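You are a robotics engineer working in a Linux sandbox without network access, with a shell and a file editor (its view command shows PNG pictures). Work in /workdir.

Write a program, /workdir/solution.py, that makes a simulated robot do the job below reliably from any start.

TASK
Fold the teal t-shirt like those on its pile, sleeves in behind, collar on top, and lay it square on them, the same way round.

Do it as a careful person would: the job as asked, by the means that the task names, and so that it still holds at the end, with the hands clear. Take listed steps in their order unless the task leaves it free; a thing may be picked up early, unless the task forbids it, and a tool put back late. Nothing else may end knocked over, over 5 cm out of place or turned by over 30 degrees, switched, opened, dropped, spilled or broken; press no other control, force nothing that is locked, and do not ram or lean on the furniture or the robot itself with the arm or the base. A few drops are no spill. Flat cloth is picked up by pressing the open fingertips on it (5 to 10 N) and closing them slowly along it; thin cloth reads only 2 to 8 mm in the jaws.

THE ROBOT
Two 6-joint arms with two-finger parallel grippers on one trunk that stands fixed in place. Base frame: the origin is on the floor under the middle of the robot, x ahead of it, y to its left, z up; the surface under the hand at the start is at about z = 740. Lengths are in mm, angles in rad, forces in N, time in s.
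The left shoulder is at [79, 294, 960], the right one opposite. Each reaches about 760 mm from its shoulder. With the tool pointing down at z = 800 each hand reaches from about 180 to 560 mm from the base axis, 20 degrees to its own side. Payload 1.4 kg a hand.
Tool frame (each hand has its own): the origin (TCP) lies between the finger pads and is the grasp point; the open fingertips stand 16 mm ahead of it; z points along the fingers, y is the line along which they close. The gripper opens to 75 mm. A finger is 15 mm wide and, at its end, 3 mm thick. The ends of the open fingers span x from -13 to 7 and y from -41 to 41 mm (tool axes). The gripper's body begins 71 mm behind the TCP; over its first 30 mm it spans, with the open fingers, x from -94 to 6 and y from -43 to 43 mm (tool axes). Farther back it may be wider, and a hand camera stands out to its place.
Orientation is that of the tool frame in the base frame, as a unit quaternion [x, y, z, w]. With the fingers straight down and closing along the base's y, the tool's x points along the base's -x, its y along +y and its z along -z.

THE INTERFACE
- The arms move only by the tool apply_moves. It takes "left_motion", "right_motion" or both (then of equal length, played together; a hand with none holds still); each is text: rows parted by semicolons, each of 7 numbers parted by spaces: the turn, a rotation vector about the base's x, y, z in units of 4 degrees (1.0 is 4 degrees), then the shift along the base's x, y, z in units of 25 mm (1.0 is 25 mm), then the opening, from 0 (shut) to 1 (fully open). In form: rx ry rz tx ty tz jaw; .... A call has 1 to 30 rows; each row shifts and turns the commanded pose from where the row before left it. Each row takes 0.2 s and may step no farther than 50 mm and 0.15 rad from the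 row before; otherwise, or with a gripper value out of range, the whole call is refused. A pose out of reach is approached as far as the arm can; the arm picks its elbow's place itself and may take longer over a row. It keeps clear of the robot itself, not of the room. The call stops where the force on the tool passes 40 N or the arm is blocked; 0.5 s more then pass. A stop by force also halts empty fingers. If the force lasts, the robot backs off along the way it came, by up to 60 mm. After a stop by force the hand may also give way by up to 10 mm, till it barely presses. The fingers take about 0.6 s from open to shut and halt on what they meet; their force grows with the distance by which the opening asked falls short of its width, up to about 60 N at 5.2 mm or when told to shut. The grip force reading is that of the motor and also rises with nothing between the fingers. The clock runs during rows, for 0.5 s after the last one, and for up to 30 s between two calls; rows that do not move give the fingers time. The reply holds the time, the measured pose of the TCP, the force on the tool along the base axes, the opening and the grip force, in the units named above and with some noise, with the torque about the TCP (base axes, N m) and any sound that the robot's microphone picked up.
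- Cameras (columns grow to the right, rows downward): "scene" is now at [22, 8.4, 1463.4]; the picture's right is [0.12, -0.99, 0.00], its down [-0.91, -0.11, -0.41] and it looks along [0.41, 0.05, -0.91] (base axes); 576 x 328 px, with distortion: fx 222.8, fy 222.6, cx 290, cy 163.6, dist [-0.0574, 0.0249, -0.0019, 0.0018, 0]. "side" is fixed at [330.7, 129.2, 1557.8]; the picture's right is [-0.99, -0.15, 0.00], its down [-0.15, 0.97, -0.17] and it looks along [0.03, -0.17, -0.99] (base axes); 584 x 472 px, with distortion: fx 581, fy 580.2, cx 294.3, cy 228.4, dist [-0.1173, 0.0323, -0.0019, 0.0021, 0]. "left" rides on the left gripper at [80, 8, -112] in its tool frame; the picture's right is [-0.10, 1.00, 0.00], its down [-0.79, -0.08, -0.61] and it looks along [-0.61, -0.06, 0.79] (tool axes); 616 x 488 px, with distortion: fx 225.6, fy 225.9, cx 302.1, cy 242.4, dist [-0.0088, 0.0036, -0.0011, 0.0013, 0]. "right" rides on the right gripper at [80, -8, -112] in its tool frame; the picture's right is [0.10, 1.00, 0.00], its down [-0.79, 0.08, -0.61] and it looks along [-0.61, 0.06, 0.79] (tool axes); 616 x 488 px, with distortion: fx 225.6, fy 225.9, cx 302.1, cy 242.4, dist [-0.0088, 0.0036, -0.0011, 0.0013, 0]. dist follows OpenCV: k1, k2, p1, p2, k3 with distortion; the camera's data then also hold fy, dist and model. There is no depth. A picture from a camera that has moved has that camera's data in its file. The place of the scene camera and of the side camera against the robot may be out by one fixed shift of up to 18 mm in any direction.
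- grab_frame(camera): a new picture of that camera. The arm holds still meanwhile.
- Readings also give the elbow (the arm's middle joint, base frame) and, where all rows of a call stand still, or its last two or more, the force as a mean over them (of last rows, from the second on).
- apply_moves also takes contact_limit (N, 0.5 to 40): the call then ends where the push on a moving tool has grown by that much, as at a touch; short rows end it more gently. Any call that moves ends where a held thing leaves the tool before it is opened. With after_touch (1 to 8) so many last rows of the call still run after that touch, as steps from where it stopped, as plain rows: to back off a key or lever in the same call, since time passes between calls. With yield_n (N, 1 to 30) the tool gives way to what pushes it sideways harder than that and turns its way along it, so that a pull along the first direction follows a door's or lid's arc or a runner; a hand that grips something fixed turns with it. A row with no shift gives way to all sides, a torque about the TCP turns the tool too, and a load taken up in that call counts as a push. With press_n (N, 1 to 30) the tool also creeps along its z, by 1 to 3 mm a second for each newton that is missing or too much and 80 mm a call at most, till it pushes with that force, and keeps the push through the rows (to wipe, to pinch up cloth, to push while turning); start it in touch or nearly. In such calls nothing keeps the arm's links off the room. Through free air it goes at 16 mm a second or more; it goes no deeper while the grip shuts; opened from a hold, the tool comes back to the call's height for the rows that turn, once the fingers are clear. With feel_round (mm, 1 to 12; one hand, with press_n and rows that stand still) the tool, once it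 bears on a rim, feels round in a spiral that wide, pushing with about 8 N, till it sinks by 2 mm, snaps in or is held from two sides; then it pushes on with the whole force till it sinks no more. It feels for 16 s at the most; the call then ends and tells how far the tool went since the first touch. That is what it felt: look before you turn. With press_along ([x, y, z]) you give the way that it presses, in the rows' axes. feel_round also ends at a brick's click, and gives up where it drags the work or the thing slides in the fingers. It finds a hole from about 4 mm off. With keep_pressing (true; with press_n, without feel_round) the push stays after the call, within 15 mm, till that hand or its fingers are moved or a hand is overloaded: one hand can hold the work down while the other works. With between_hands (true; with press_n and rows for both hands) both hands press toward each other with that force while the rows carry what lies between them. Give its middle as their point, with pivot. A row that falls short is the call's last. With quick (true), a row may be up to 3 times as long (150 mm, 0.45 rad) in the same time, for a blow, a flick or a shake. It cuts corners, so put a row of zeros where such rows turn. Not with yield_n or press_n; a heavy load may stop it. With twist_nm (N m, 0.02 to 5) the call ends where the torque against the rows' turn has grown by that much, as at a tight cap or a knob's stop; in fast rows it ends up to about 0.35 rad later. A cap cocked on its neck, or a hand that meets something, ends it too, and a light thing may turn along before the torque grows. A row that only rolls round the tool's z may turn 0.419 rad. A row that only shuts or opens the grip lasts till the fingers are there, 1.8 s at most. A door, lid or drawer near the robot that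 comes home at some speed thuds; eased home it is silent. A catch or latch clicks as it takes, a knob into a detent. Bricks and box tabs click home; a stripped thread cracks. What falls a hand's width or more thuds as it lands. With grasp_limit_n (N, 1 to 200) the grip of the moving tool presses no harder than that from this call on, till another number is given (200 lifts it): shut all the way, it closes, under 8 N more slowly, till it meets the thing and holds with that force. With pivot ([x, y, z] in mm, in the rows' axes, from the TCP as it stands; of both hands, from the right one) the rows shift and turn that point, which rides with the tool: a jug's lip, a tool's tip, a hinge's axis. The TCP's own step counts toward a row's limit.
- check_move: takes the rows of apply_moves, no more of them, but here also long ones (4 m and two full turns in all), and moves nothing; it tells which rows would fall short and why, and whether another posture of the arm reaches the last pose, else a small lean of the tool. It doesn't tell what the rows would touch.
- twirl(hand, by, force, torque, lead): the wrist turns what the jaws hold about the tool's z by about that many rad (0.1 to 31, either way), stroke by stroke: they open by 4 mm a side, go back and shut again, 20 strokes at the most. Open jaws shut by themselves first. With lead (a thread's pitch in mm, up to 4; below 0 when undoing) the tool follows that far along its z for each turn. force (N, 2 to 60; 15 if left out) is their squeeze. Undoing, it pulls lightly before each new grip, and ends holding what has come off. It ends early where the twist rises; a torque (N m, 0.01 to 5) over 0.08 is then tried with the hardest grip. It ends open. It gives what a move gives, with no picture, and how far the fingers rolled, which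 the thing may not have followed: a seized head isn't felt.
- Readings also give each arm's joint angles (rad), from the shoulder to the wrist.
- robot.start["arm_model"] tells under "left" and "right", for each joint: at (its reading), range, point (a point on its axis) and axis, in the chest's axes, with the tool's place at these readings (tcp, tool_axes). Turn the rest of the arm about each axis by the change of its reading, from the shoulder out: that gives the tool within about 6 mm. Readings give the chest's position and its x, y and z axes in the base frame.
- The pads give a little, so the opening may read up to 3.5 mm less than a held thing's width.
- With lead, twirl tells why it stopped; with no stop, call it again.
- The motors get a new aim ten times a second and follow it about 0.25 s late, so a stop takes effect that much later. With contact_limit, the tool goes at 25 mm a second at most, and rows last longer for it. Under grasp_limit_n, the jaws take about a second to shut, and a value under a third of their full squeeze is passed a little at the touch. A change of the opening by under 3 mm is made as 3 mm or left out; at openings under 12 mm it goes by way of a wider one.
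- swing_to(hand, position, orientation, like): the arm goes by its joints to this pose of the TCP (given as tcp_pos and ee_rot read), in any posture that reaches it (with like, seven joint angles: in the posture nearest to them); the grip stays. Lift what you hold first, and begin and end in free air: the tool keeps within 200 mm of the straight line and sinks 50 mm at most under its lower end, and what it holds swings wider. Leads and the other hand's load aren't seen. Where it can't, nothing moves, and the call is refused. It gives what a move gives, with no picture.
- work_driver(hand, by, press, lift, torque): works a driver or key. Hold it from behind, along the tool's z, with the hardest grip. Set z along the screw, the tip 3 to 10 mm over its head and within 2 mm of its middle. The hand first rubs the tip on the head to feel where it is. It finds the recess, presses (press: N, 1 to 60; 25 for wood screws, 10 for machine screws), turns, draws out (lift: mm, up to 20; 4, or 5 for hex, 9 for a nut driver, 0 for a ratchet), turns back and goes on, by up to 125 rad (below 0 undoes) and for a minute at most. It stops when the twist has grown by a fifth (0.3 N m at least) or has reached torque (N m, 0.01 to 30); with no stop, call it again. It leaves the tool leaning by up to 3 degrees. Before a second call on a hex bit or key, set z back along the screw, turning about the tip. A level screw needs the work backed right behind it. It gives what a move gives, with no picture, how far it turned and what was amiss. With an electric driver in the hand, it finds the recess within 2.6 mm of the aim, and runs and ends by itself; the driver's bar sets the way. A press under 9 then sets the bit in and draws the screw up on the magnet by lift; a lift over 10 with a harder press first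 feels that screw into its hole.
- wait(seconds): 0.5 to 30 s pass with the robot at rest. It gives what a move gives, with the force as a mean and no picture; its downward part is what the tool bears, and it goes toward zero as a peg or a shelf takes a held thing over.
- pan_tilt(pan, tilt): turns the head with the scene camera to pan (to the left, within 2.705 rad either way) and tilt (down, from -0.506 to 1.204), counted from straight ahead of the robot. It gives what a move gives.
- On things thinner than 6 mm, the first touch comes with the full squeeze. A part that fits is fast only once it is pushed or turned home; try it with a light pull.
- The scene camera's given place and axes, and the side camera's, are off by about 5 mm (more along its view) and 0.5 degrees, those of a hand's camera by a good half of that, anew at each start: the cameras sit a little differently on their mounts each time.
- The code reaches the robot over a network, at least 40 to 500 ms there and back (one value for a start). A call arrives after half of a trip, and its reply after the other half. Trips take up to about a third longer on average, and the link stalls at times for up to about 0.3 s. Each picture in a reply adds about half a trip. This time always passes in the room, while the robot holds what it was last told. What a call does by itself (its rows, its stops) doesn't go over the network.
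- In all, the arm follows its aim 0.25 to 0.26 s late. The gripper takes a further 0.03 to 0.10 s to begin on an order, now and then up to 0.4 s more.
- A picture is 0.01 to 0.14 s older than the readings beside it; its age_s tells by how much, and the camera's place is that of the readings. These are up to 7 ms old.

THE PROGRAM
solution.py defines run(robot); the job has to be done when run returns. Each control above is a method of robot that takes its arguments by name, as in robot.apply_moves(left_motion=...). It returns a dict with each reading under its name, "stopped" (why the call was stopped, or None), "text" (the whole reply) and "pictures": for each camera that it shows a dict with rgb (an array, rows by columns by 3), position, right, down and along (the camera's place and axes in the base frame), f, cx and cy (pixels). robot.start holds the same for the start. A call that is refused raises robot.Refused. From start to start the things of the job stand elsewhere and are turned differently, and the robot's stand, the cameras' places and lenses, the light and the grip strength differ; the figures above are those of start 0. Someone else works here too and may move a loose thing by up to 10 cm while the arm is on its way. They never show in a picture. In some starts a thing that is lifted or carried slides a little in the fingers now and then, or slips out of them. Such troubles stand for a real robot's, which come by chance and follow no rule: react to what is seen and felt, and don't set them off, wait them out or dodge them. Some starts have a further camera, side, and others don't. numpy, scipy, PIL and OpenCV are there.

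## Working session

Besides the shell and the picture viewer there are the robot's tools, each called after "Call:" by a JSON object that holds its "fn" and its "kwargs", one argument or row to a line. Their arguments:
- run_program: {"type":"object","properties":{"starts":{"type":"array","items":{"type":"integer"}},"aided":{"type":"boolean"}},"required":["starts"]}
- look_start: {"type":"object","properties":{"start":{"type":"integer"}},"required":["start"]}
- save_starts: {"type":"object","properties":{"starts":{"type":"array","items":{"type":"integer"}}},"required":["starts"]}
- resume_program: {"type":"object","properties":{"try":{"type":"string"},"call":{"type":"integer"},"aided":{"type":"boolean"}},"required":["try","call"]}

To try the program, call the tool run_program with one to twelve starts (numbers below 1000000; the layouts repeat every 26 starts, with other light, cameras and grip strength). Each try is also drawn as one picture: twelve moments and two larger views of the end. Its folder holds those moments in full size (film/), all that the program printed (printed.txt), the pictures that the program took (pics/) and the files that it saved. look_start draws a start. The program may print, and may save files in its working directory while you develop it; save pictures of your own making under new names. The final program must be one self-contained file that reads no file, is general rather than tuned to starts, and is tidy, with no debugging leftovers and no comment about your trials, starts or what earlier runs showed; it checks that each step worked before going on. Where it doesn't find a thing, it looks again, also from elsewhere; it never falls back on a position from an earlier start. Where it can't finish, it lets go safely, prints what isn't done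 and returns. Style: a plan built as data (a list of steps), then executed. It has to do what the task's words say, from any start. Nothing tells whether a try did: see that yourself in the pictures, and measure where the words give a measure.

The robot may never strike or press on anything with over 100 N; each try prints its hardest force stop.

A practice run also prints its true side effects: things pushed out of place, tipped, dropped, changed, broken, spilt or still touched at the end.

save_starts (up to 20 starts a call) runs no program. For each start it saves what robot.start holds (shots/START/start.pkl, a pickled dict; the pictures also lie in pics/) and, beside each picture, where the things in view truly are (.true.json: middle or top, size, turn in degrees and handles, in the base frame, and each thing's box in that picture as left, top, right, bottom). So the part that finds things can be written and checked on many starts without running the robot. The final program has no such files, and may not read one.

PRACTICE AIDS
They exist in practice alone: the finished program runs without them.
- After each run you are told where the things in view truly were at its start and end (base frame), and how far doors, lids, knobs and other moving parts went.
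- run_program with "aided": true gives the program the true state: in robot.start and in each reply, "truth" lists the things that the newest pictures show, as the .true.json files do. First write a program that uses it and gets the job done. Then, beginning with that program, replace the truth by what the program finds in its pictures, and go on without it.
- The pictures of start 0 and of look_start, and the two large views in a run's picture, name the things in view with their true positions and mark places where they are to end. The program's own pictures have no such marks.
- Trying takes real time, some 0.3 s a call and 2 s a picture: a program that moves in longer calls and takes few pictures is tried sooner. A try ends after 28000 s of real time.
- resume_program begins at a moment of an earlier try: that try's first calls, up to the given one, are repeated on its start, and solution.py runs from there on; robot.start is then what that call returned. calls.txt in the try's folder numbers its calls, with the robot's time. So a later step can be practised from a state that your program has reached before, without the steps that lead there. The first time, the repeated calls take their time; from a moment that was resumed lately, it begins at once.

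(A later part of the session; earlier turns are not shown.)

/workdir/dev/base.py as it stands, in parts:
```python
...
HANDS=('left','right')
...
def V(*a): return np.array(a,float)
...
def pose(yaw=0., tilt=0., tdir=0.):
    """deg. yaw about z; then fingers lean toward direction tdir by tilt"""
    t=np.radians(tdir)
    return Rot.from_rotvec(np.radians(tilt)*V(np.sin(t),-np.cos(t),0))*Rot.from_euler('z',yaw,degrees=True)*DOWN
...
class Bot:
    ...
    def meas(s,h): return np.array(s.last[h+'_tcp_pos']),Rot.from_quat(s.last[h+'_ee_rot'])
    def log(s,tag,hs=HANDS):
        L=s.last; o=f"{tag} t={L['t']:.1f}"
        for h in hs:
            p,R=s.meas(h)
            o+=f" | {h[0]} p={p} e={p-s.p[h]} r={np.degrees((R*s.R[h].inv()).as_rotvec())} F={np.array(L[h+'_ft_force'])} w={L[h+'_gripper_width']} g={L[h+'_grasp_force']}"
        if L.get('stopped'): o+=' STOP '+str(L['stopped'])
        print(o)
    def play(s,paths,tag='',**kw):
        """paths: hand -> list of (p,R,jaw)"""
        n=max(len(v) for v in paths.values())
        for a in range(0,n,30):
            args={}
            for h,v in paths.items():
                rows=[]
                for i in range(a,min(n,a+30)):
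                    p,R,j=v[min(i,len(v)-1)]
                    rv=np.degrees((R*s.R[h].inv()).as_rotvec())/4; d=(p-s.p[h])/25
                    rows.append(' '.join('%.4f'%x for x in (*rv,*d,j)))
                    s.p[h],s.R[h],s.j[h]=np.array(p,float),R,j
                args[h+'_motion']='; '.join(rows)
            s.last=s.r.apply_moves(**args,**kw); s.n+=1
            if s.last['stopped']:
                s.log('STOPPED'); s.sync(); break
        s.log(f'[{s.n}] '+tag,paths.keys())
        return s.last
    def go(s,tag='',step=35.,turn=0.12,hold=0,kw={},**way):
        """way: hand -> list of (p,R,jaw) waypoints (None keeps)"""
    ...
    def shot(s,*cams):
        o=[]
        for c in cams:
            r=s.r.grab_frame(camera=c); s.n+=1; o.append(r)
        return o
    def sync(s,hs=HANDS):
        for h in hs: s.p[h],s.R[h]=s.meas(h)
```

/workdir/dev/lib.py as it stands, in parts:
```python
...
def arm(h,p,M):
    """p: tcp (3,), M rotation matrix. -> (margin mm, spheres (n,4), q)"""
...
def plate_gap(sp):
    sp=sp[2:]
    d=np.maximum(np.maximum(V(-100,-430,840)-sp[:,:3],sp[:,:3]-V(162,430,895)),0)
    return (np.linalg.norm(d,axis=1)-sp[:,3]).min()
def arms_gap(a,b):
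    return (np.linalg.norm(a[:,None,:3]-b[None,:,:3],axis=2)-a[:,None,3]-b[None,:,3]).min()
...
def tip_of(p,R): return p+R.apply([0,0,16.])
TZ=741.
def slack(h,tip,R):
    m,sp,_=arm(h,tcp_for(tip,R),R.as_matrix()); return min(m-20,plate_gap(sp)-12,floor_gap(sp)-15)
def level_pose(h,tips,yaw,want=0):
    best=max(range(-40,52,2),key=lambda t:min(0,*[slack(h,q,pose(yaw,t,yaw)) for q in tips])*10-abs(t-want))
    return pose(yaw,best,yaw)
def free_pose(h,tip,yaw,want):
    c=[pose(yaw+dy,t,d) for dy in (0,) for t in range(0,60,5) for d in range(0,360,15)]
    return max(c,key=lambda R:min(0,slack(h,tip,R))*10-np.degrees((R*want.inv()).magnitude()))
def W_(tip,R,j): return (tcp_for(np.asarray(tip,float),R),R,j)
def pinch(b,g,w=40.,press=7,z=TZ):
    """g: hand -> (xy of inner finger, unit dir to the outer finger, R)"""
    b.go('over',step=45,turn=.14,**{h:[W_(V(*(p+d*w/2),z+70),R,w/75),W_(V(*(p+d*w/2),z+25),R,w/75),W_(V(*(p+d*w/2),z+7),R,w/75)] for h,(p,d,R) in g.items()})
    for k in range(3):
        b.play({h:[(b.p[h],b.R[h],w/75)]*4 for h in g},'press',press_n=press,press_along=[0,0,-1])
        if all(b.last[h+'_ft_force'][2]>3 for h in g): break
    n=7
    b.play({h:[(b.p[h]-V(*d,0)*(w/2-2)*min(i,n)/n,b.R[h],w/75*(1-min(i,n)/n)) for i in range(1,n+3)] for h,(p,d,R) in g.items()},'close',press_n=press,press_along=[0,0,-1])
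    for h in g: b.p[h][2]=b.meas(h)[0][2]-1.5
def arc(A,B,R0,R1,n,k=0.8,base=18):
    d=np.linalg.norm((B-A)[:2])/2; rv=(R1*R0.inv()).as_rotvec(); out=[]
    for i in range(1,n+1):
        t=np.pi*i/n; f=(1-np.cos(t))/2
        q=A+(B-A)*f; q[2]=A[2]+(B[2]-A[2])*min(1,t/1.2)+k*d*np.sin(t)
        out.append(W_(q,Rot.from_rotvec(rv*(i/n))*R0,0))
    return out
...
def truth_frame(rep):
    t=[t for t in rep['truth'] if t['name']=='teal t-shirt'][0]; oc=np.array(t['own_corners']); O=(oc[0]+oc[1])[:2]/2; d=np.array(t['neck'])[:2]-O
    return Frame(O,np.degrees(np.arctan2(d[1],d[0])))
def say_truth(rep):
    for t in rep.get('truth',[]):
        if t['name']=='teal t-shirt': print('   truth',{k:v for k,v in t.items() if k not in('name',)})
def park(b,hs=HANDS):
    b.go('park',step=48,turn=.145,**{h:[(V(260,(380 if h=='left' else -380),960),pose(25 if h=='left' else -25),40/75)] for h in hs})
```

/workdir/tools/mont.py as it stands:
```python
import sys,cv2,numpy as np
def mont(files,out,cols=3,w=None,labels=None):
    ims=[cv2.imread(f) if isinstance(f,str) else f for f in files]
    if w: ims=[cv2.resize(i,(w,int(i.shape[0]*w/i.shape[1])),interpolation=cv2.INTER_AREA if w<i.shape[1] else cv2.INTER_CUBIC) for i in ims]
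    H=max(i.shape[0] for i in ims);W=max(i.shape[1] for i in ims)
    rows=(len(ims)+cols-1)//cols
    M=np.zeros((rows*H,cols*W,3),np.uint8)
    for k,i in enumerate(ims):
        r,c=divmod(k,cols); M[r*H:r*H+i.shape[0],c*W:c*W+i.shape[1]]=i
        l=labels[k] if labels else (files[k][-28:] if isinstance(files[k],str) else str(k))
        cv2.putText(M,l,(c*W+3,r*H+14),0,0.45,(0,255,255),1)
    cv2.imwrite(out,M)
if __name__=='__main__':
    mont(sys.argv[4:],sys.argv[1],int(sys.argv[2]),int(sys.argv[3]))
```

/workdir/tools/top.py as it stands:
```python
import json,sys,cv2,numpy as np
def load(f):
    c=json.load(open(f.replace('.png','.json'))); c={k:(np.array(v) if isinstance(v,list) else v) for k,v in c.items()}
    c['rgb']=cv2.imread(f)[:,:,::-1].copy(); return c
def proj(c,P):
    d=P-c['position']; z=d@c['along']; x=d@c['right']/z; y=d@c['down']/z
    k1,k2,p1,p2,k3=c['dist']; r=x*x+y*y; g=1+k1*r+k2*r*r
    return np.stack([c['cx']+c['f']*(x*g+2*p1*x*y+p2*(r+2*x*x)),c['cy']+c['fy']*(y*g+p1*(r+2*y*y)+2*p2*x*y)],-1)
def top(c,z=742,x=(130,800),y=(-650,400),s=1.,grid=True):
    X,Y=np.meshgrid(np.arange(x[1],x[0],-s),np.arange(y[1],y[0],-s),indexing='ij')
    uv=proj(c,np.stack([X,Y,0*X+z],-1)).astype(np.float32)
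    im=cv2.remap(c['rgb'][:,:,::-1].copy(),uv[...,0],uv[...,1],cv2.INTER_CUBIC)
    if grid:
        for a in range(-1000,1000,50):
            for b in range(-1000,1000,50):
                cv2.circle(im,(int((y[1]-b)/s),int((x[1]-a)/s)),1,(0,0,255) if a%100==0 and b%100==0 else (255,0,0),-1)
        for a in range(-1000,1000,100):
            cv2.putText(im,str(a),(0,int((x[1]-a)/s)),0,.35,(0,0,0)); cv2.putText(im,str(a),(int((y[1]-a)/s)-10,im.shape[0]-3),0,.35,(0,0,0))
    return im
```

Call:
{"fn": "run_program", "kwargs": {
  "starts": [0,26,52],
  "aided": true
}}

```text
start 0: the program ran to its end; ended at 32 s after 18 calls; force stops 0; side effects: none; picture: runs/006_start0/film.png
truly, at the start (base frame, mm): teal t-shirt middle [473.0, 32.0, 742.0], its own corners (two of the hem, then the upper outer ends) [[245.0, -138.0, 742.0], [239.0, 195.0, 742.0], [583.0, 287.0, 743.0], [592.0, -218.0, 743.0]], the middle of its top edge [676.0, 36.0, 742.0], 100% lying open
truly, at the end (base frame, mm): teal t-shirt middle [474.0, 8.0, 745.0], its own corners (two of the hem, then the upper outer ends) [[250.0, -131.0, 742.0], [251.0, 86.0, 760.0], [555.0, -6.0, 768.0], [596.0, -205.0, 742.0]], the middle of its top edge [674.0, 50.0, 742.0], 78% lying open
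start 1798364256.2643268
222.8
[1] over t=2.6 | l p=[554.2 269.3 764.4] e=[-0.9  0.4  0.6] r=[ 0.1  0.  -0.1] F=[ 2.3  0.2 -1. ] w=40.0 g=0.0
[2] press t=4.3 | l p=[554.2 268.8 757.4] e=[-0.9 -0.1 -6.4] r=[ 0.2  0.  -0.2] F=[-1.2  0.6  5.3] w=40.0 g=0.1
[3] close t=6.8 | l p=[554.7 256.4 756.2] e=[-0.7  5.5 -7.6] r=[ 1.1  0.  -0.4] F=[0.1 1.2 8.1] w=2.0 g=60.4
[4] arc t=10.3 | l p=[554.1  -0.6 773.2] e=[-0.5  0.4 -1.7] r=[ 0.   0.2 -0. ] F=[-1.5  0.5  0.3] w=2.0 g=59.9
[6] open t=11.9 | l p=[554.   -0.1 772.5] e=[-0.6  0.9 -2.4] r=[0.1 0.2 0.1] F=[0.3 0.7 1.4] w=37.8 g=0.0
[7] up t=13.2 | l p=[553.9 -15.6 861.2] e=[-0.9  0.4 -3.7] r=[-0.   0.2 -0.2] F=[-2.5  1.8 -0.5] w=37.8 g=0.0
[8] park t=16.2 | l p=[258.9 379.2 957.2] e=[-1.1 -0.8 -2.8] r=[ 0.5 -0.1 -0.2] F=[1.6 0.3 0.4] w=40.9 g=0.0
   truth {'centre': [476.0, 10.0, 745.0], 'corners': [[251.0, -132.0, 742.0], [586.0, -213.0, 742.0], [688.0, 105.0, 742.0], [286.0, 188.0, 742.0]], 'top_z': 779.0, 'own_corners': [[251.0, -132.0, 742.0], [286.0, 188.0, 742.0], [557.0, -6.0, 769.0], [596.0, -205.0, 742.0]], 'lies_open': 0.79, 'neck': [674.0, 50.0, 742.0]}
[10] over t=18.9 | l p=[284.8 172.9 760.1] e=[ 0.3 -1.4 -3.9] r=[-0.1  0.1  0.2] F=[-0.8 -1.1  0.2] w=40.9 g=0.0
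[11] press t=20.4 | l p=[284.3 172.7 758.6] e=[-0.2 -1.6 -5.4] r=[-0.2  0.3  0.2] F=[0.6 0.7 9.5] w=40.9 g=0.1
[12] close t=22.9 | l p=[281.9 159.2 758.4] e=[-2.9  2.9 -5.6] r=[ 0.8  0.4 -0.8] F=[0.4 1.7 7.2] w=3.1 g=26.2
[13] arc t=26.5 | l p=[267.6  75.5 774. ] e=[-0.2 -1.9 -1.5] r=[-0.4 -0.2 -0.1] F=[-0.2  0.8  1. ] w=3.1 g=26.0
[15] open t=28.0 | l p=[267.1  75.7 774. ] e=[-0.7 -1.7 -1.5] r=[-0.3 -0.1 -0.2] F=[-0.6  0.7  0.2] w=37.0 g=0.0
[16] up t=29.0 | l p=[267.2  75.7 774. ] e=[ -0.9  13.3 -91.5] r=[-0.3 -0.1 -0.2] F=[-0.3  1.9  0.8] w=37.0 g=0.0
[17] park t=31.1 | l p=[261.6 393.  867.4] e=[  1.6  13.  -92.6] r=[ 0.4 -0.   0.2] F=[-1.   0.  -0.6] w=40.0 g=0.1
   truth {'centre': [474.0, 8.0, 745.0], 'corners': [[242.0, 127.0, 746.0], [250.0, -131.0, 742.0], [596.0, -205.0, 742.0], [672.0, 121.0, 747.0]], 'top_z': 779.0, 'own_corners': [[250.0, -131.0, 742.0], [251.0, 86.0, 760.0], [555.0, -6.0, 768.0], [596.0, -205.0, 742.0]], 'lies_open': 0.78, 'neck': [674.0, 50.0, 742.0]}
wall 184.12199568748474

start 26: the program ran to its end; ended at 29 s after 18 calls; force stops 0; side effects: none; picture: runs/006_start26/film.png
truly, at the start (base frame, mm): teal t-shirt middle [473.0, 32.0, 742.0], its own corners (two of the hem, then the upper outer ends) [[245.0, -138.0, 742.0], [239.0, 195.0, 742.0], [583.0, 287.0, 743.0], [592.0, -218.0, 743.0]], the middle of its top edge [676.0, 36.0, 742.0], 100% lying open
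truly, at the end (base frame, mm): teal t-shirt middle [473.0, 15.0, 748.0], its own corners (two of the hem, then the upper outer ends) [[282.0, -107.0, 742.0], [305.0, 189.0, 745.0], [503.0, 69.0, 750.0], [536.0, -172.0, 741.0]], the middle of its top edge [672.0, 45.0, 742.0], 64% lying open; folded teal t-shirt middle [546.0, -397.0, 771.0], turned -121.0 degrees; folded teal t-shirt middle [554.0, -395.0, 750.0], turned -124.0 degrees
start 1798364255.939166
208.5
[1] over t=2.3 | l p=[504.  230.1 766.2] e=[ 0.5 -0.9  2.2] r=[ 0.1 -0.1  0.2] F=[-2.1  0.1 -0.3] w=40.0 g=0.1
[2] press t=3.6 | l p=[504.  230.  757.5] e=[ 0.5 -1.  -6.5] r=[ 0.1 -0.1  0. ] F=[-1.1 -0.3  4.7] w=40.0 g=0.1
[3] close t=6.0 | l p=[502.7 218.8 756.5] e=[-1.2  5.7 -7.5] r=[ 1.3  0.2 -0.5] F=[-0.6  1.1  7.7] w=3.6 g=17.8
[4] arc t=9.3 | l p=[500.3  30.9 771.6] e=[-0.8 -0.8 -3.9] r=[-0.5  0.1 -0.1] F=[-0.7  0.5  0.5] w=3.6 g=17.4
[6] open t=10.4 | l p=[500.2  31.2 771.2] e=[-0.9 -0.5 -4.3] r=[-0.3  0.2 -0.2] F=[-1.7  1.4  1.2] w=37.6 g=0.1
[7] up t=11.5 | l p=[501.1  16.  861.8] e=[-0.2 -0.7 -3.7] r=[-0.2  0.2 -0.3] F=[-1.9  1.   0.4] w=37.6 g=0.0
[8] park t=14.1 | l p=[261.  378.6 955.2] e=[ 1.  -1.4 -4.8] r=[-0.1 -0.  -0.3] F=[ 0.1 -0.6 -0.9] w=40.6 g=0.1
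   truth {'centre': [476.0, 8.0, 746.0], 'corners': [[249.0, -130.0, 742.0], [583.0, -215.0, 743.0], [688.0, 102.0, 742.0], [304.0, 193.0, 745.0]], 'top_z': 783.0, 'own_corners': [[249.0, -130.0, 742.0], [304.0, 193.0, 745.0], [504.0, 74.0, 750.0], [593.0, -207.0, 742.0]], 'lies_open': 0.78, 'neck': [674.0, 47.0, 742.0]}
[10] over t=16.4 | r p=[ 445.  -121.7  764.5] e=[0.4 0.3 0.5] r=[ 0.  -0.5  0. ] F=[-0.4  0.3  0.4] w=40.0 g=0.1
[11] press t=17.8 | r p=[ 444.8 -121.7  757.2] e=[ 0.2  0.3 -6.8] r=[ 0.2 -0.2  0. ] F=[ 0.7 -0.5  8. ] w=39.8 g=0.0
[12] close t=20.1 | r p=[ 442.7 -108.   757. ] e=[-1.6 -4.  -7. ] r=[-0.9  0.5  0.2] F=[-0.8 -1.1  8.1] w=1.8 g=59.2
[13] arc t=23.5 | r p=[438.9  -8.9 773.5] e=[ 0.   1.3 -2.5] r=[ 0.6  0.3 -0. ] F=[ 0.2 -0.1  0.9] w=1.8 g=59.8
[15] open t=24.5 | r p=[439.1  -9.4 773.2] e=[ 0.2  0.8 -2.8] r=[0.1 0.2 0. ] F=[-0.8 -2.5  1. ] w=37.8 g=0.2
[16] up t=25.9 | r p=[462.1  26.5 865.1] e=[23.5 21.7 -0.9] r=[ 5.2 -5.6  0.1] F=[-1.6 -1.7 -0.3] w=37.8 g=0.1
[17] park t=28.5 | r p=[ 259.5 -380.6  954.6] e=[-0.5 -0.6 -5.4] r=[-0.4  0.2  0. ] F=[ 0.2 -0.1  0.9] w=40.8 g=0.1
   truth {'centre': [473.0, 15.0, 748.0], 'corners': [[260.0, -76.0, 760.0], [536.0, -172.0, 741.0], [686.0, 100.0, 742.0], [305.0, 189.0, 745.0]], 'top_z': 782.0, 'own_corners': [[282.0, -107.0, 742.0], [305.0, 189.0, 745.0], [503.0, 69.0, 750.0], [536.0, -172.0, 741.0]], 'lies_open': 0.64, 'neck': [672.0, 45.0, 742.0]}
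wall 162.6391408443451

start 52: the program crashed; ended at 23 s after 13 calls; force stops 1, the hardest at 43 N; side effects: clay tee is still touched; picture: runs/006_start52/film.png
truly, at the start (base frame, mm): teal t-shirt middle [473.0, 32.0, 742.0], its own corners (two of the hem, then the upper outer ends) [[245.0, -138.0, 742.0], [239.0, 195.0, 742.0], [584.0, 286.0, 743.0], [592.0, -218.0, 743.0]], the middle of its top edge [676.0, 36.0, 742.0], 100% lying open; folded teal t-shirt middle [546.0, -398.0, 771.0], turned -121.0 degrees; folded teal t-shirt middle [554.0, -395.0, 750.0], turned -124.0 degrees
truly, at the end (base frame, mm): teal t-shirt middle [469.0, 28.0, 744.0], its own corners (two of the hem, then the upper outer ends) [[239.0, -131.0, 742.0], [260.0, 57.0, 757.0], [555.0, 272.0, 741.0], [586.0, -216.0, 742.0]], the middle of its top edge [672.0, 38.0, 742.0], 93% lying open; folded teal t-shirt middle [546.0, -398.0, 771.0], turned -121.0 degrees; folded teal t-shirt middle [554.0, -395.0, 750.0], turned -124.0 degrees
9 | l p=[277.3  71.4 782. ] e=[-0.7  2.8  6.5] r=[-2.3  0.3  0.2] F=[ 0.1 -0.4  0.2] w=4.5 g=9.3
[6] open t=11.5 | l p=[277.5  71.5 782. ] e=[-0.5  2.9  6.5] r=[-2.2  0.3  0.1] F=[-0.1  1.  -0.4] w=37.5 g=0.1
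[7] up t=12.5 | l p=[277.5  71.5 782. ] e=[ -0.7  17.9 -83.5] r=[-2.2  0.3  0.1] F=[-0.4  0.4  0.3] w=37.5 g=0.1
[8] park t=14.9 | l p=[258.7 398.  876.5] e=[ -1.3  18.  -83.5] r=[-1.5 -0.8 -0.2] F=[-1.7 -0.3 -0.3] w=40.5 g=0.1
   truth {'centre': [469.0, 28.0, 744.0], 'corners': [[239.0, -131.0, 742.0], [576.0, -223.0, 743.0], [687.0, 93.0, 742.0], [239.0, 117.0, 746.0]], 'top_z': 766.0, 'own_corners': [[239.0, -131.0, 742.0], [260.0, 56.0, 757.0], [552.0, 273.0, 742.0], [586.0, -216.0, 742.0]], 'lies_open': 0.93, 'neck': [672.0, 38.0, 742.0]}
STOPPED t=18.4 | l p=[527.6 295.4 755.8] e=[-27.5  26.5  -8. ] r=[-1.   5.3 -1. ] F=[ 0.2 -0.1  3.3] w=40.5 g=0.1 | r p=[ 311.7 -120.3  952.6] e=[0.  0.2 0. ] r=[0.1 0.  0. ] F=[0.3 0.2 0.3] w=75.0 g=0.2 STOP stopped in row 10 (left hand): the force on the tool passed its limit at 43 N (the readings are from after the stop); the commanded pose is now the measured one
[10] over t=18.4 | l p=[527.6 295.4 755.8] e=[0. 0. 0.] r=[0. 0. 0.] F=[ 0.2 -0.1  3.3] w=40.5 g=0.1 STOP stopped in row 10 (left hand): the force on the tool passed its limit at 43 N (the readings are from after the stop); the commanded pose is now the measured one
[11] press t=20.0 | l p=[527.7 295.6 755.4] e=[ 0.1  0.2 -0.4] r=[-0.   0.1 -0. ] F=[-1.9  1.1  7.2] w=40.5 g=0.1
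[12] close t=22.6 | l p=[527.6 277.7 754.5] e=[-0.3  0.3 -1.3] r=[ 0.   0.2 -0.2] F=[-3.   0.2  7.9] w=0.0 g=45.9
Traceback (most recent call last):
  File "solution.py", line 163, in run
    fold1(b,S,'left',1,320,215,320,-35)
    ~~~~~^^^^^^^^^^^^^^^^^^^^^^^^^^^^^^
  File "solution.py", line 146, in fold1
    b.play({h:arc(A,B,R0,R1,14,k)},'arc')
    ~~~~~~^^^^^^^^^^^^^^^^^^^^^^^^^^^^^^^
  File "solution.py", line 43, in play
    s.last=s.r.apply_moves(**args,**kw); s.n+=1
           ~~~~~~~~~~~~~~~^^^^^^^^^^^^^
Refused: row 1 steps farther than a row can; nothing moved
```

```bash
cd /workdir; head -8 runs/006_start52/printed.txt | cut -c1-200; cat > tools/sheet.py <<'E'
import sys,glob; sys.path.insert(0,'/workdir/tools')
from top import *
from mont import mont
# usage: sheet.py out cols width files... ; side/scene pictures are rectified unless RAW=1
import os
ims=[];lab=[]
X=eval(os.environ.get('X','(170,760)'));Y=eval(os.environ.get('Y','(-280,340)'))
for f in sys.argv[4:]:
    if os.path.basename(f).startswith('000'): continue
    if 'side' in f and not os.environ.get('RAW') or 'scene' in f and os.environ.get('SC'): ims.append(top(load(f),z=float(os.environ.get('Z',748)),x=X,y=Y))
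    else: ims.append(cv2.imread(f))
    lab.append(f.split('/')[-3][-7:]+' '+os.path.basename(f)[:-4])
mont(ims,sys.argv[1],int(sys.argv[2]),int(sys.argv[3]),lab)
E
python3 tools/sheet.py view/a.png 4 400 runs/006_start0/pics/*.png runs/006_start26/pics/*.png runs/006_start52/pics/*.png
```

```text
start 1798364256.3441806
249.9
[1] over t=2.0 | l p=[266.6 184.1 763. ] e=[ 0.   1.2 -0.8] r=[-0.  -0.2 -0.1] F=[-0.4  0.2  0.5] w=39.9 g=0.0
[2] press t=3.6 | l p=[266.  183.7 760.3] e=[-0.6  0.8 -3.5] r=[-0.2  0.1 -0.1] F=[1.6 0.2 8.6] w=39.9 g=0.2
[3] close t=6.2 | l p=[263.3 170.4 759.9] e=[-3.6  5.4 -3.9] r=[ 0.6  0.8 -0.7] F=[1.3 1.9 8.1] w=4.5 g=9.8
[4] arc t=9.9 | l p=[277.3  71.4 782. ] e=[-0.7  2.8  6.5] r=[-2.3  0.3  0.2] F=[ 0.1 -0.4  0.2] w=4.5 g=9.3
[6] open t=11.5 | l p=[277.5  71.5 782. ] e=[-0.5  2.9  6.5] r=[-2.2  0.3  0.1] F=[-0.1  1.  -0.4] w=37.5 g=0.1
[7] up t=12.5 | l p=[277.5  71.5 782. ] e=[ -0.7  17.9 -83.5] r=[-2.2  0.3  0.1] F=[-0.4  0.4  0.3] w=37.5 g=0.1
```

View /workdir/view/a.png

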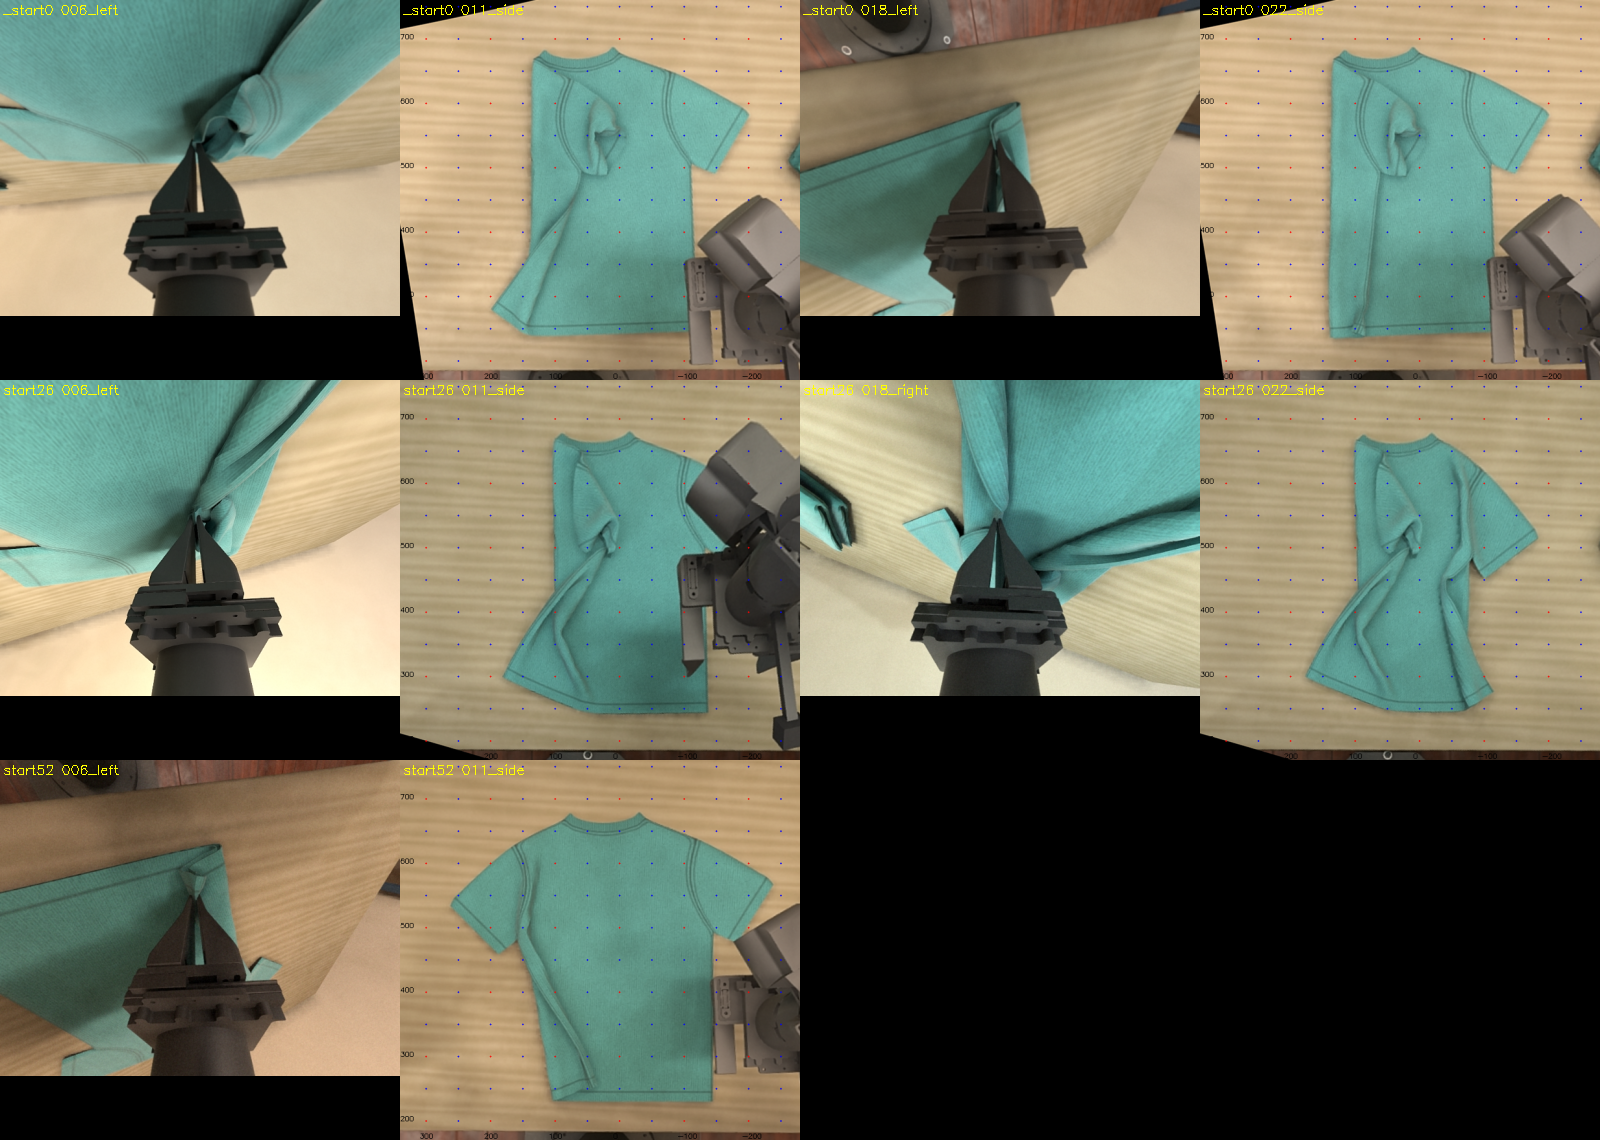

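```bash
cd /workdir/dev; python3 - <<'E'
s=open('base.py').read()
s=s.replace("""        print(o)
""","""        print(o)
        for l in L['text'].split('\\n'):
            if not l.startswith(('t:','left_','right_','left joints','right joints','chest','head pan')) and l.strip() and not L.get('stopped'): print('     >>',l[:300])
""")
s=s.replace("""        n=max(len(v) for v in paths.values())
        for a""","""        for h,v in paths.items():
            m=int(max(np.linalg.norm(v[0][0]-s.p[h])/45,(v[0][1]*s.R[h].inv()).magnitude()/.145))
            if m:
                rv=(v[0][1]*s.R[h].inv()).as_rotvec()
                paths[h]=[(s.p[h]+(v[0][0]-s.p[h])*i/(m+1),Rot.from_rotvec(rv*i/(m+1))*s.R[h],s.j[h]) for i in range(1,m+1)]+v
        n=max(len(v) for v in paths.values())
        for a""")
s+='''    def fix(s,hs,tol=8):
        for h in hs:
            p,R=s.meas(h)
            if np.linalg.norm(p-s.p[h])>tol or (R*s.R[h].inv()).magnitude()>.04:
                w=(s.p[h].copy(),s.R[h],None); s.sync([h]); s.go('FIX',**{h:[w]})
'''
open('base.py','w').write(s)
s=open('prim.py').read()
s=s.replace("plate_gap(sp)-12","plate_gap(sp)-25")
s=s.replace("W_(V(*(p+d*w/2),z+25),R,w/75),W_(V(*(p+d*w/2),z+7),R,w/75)] for h,(p,d,R) in g.items()})","W_(V(*(p+d*w/2),z+35),R,w/75)] for h,(p,d,R) in g.items()})\n    b.fix(g)\n    b.go('low',step=15,**{h:[W_(V(*(p+d*w/2),z+7),R,w/75)] for h,(p,d,R) in g.items()})")
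s=s.replace("40/75)] for h in hs})","40/75)] for h in hs})\n    b.fix(hs)")
s+='''
def shirt(b): return [t for t in b.last['truth'] if t['name']=='teal t-shirt'][0]
def rot2(v,deg):
    a=np.radians(deg); return V(v[0]*np.cos(a)-v[1]*np.sin(a),v[0]*np.sin(a)+v[1]*np.cos(a))
def fold1(b,S,h,sg,A,B,ang=0,w=40,sweep=45,lean=25,k=.8):
    """ang: closing direction turned from outward toward the collar"""
    d=rot2(sg*S.W,-sg*ang); yaw=S.yaw-sg*ang
    R0=level_pose(h,[A,A+V(0,0,60)],yaw); R1=free_pose(h,B,S.yaw+sg*ang*.5,pose(S.yaw+sg*ang*.5,lean,S.yaw+sg*90))
    pinch(b,{h:(A[:2],d,R0)},w=w)
    b.play({h:arc(A,B,R0,R1,14,k)},'arc')
    b.shot(h)
    b.play({h:[(b.p[h],b.R[h],.4)]},'open')
    E=B+V(*(-sg*S.W*sweep),4); R2=free_pose(h,E,S.yaw+sg*ang*.5,R1); E2=E+V(0,0,70); R3=free_pose(h,E2,S.yaw,R2)
    b.go('sweep',step=15,**{h:[W_(E,R2,.4),W_(E+V(0,0,30),R2,.4)]})
    b.go('up',**{h:[W_(E2,R3,.4)]})
'''
open('prim.py','w').write(s)
E
cat > e4.py <<'E'
FS=[222.8,208.5,249.9]
def variant(robot):
    f=robot.start['pictures']['scene']['f']; print('f',f)
    return FS.index(f) if f in FS else 3
def sides(b,S,var):
    F=90
    u,v,ang,w=[(332,238,0,36),(302,216,-30,36),(330,226,55,36),(322,232,0,30)][var]
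    for h,sg in (('left',1),('right',-1)):
        fold1(b,S,h,sg,S(u,sg*v,TZ),S(u,sg*(2*F-v),TZ+16),ang,w,lean=35)
        oc=np.array(shirt(b)['own_corners']); c=oc[1 if sg>0 else 0]; say_truth(b.last)
        A=V(*(c[:2]-sg*S.W*22+S.U*6),TZ)
        fold1(b,S,h,sg,A,S(16,sg*(2*F-146),TZ+14),0,36,sweep=30)
        park(b,[h])
    say_truth(b.shot('side')[0])
def half(b,S):
    g={};ends={}
    for h,sg in (('left',1),('right',-1)):
        yaw=S.yaw-sg*90
        g[h]=(S(24,sg*70),-S.U,pose(yaw,25,yaw))
    pinch(b,g,w=40)
    b.shot('left')
    paths={}
    for h,sg in (('left',1),('right',-1)):
        A=S(24,sg*70,TZ);B=S(412,sg*70,TZ+35)
        R1=min((Rot.from_rotvec(-np.radians(t)*V(*S.W,0))*g[h][2] for t in range(0,60,2) if slack(h,B,Rot.from_rotvec(-np.radians(t)*V(*S.W,0))*g[h][2])>0),key=lambda R:(R*g[h][2].inv()).magnitude())
        paths[h]=arc(A,B,g[h][2],R1,20,.7)
    print('gap',[round(arms_gap(arm('left',a[0],a[1].as_matrix())[1],arm('right',c[0],c[1].as_matrix())[1])) for a,c in zip(paths['left'],paths['right'])])
    print('slack',[round(slack('left',tip_of(a[0],a[1]),a[1])) for a in paths['left']])
    b.play({h:v[:10] for h,v in paths.items()},'half'); b.shot('scene')
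    b.play({h:v[10:] for h,v in paths.items()},'half'); b.shot('left')
    b.play({h:[(b.p[h],b.R[h],.4)] for h in HANDS},'open')
    b.go('up',step=20,**{h:[(b.p[h]+V(*(sg*S.W*40),30),None,None),(b.p[h]+V(*(sg*S.W*80-S.U*40),80),None,None)] for h,sg in (('left',1),('right',-1))})
    park(b); say_truth(b.shot('side')[0]); b.shot('scene')
def run(robot):
    t0=time.time()
    b=Bot(robot); S=truth_frame(robot.start); var=variant(robot)
    robot.pan_tilt(pan=-0.25,tilt=1.05); b.n+=1
    sides(b,S,var)
    half(b,S)
    print('wall',time.time()-t0)
E
cat base.py arm.py prim.py > lib.py; cat lib.py e4.py > ../solution.py
cat > fake.py <<'E'
"""dry run: ideal arm, static truth"""
import pickle,json,sys,numpy as np,runpy,copy
from scipy.spatial.transform import Rotation as Rot
class Fake:
    class Refused(Exception): pass
    def __init__(s,n,truth=None):
        s.start=pickle.load(open(f'/workdir/shots/{n}/start.pkl','rb'))
        s.start['truth']=json.load(open(f'/workdir/shots/{n}/pics/000_scene.true.json'))['things']; s.start['text']=''
        s.st=dict(s.start)
    def apply_moves(s,**k):
        for h in('left','right'):
            if h+'_motion' not in k: continue
            rows=np.array([[float(x) for x in r.split()] for r in k[h+'_motion'].split(';')]); assert len(rows)<=30
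            p=np.array(s.st[h+'_tcp_pos']);R=Rot.from_quat(s.st[h+'_ee_rot'])
            for r in rows:
                assert np.linalg.norm(r[3:6])<=2,r
                assert np.radians(4*np.linalg.norm(r[:3]))<=.15,r
                assert 0<=r[6]<=1
                p=p+25*r[3:6];R=Rot.from_rotvec(np.radians(4*r[:3]))*R
            s.st[h+'_tcp_pos']=p.tolist();s.st[h+'_ee_rot']=R.as_quat().tolist();s.st[h+'_ft_force']=[0,0,7. if 'press_n' in k else 0];s.st[h+'_gripper_width']=max(3,75*r[6])
        s.st['t']+=.2*len(rows)+.7
        return dict(s.st)
    def grab_frame(s,camera): return dict(s.st)
    def pan_tilt(s,**k): return dict(s.st)
if __name__=='__main__':
    runpy.run_path('/workdir/solution.py')['run'](Fake(int(sys.argv[1])))
E
python3 fake.py 0 | grep -e gap -e slack -e Error -e wall
```

```text
gap [67, 68, 69, 71, 74, 77, 80, 80, 80, 80, 80, 80, 81, 81, 81, 81, 81, 81, 81, 81]
slack [19, 24, 39, 60, 86, 113, 125, 124, 112, 92, 72, 54, 37, 23, 12, 3, -2, -4, -3, 2]
wall 1.1401469707489014
```

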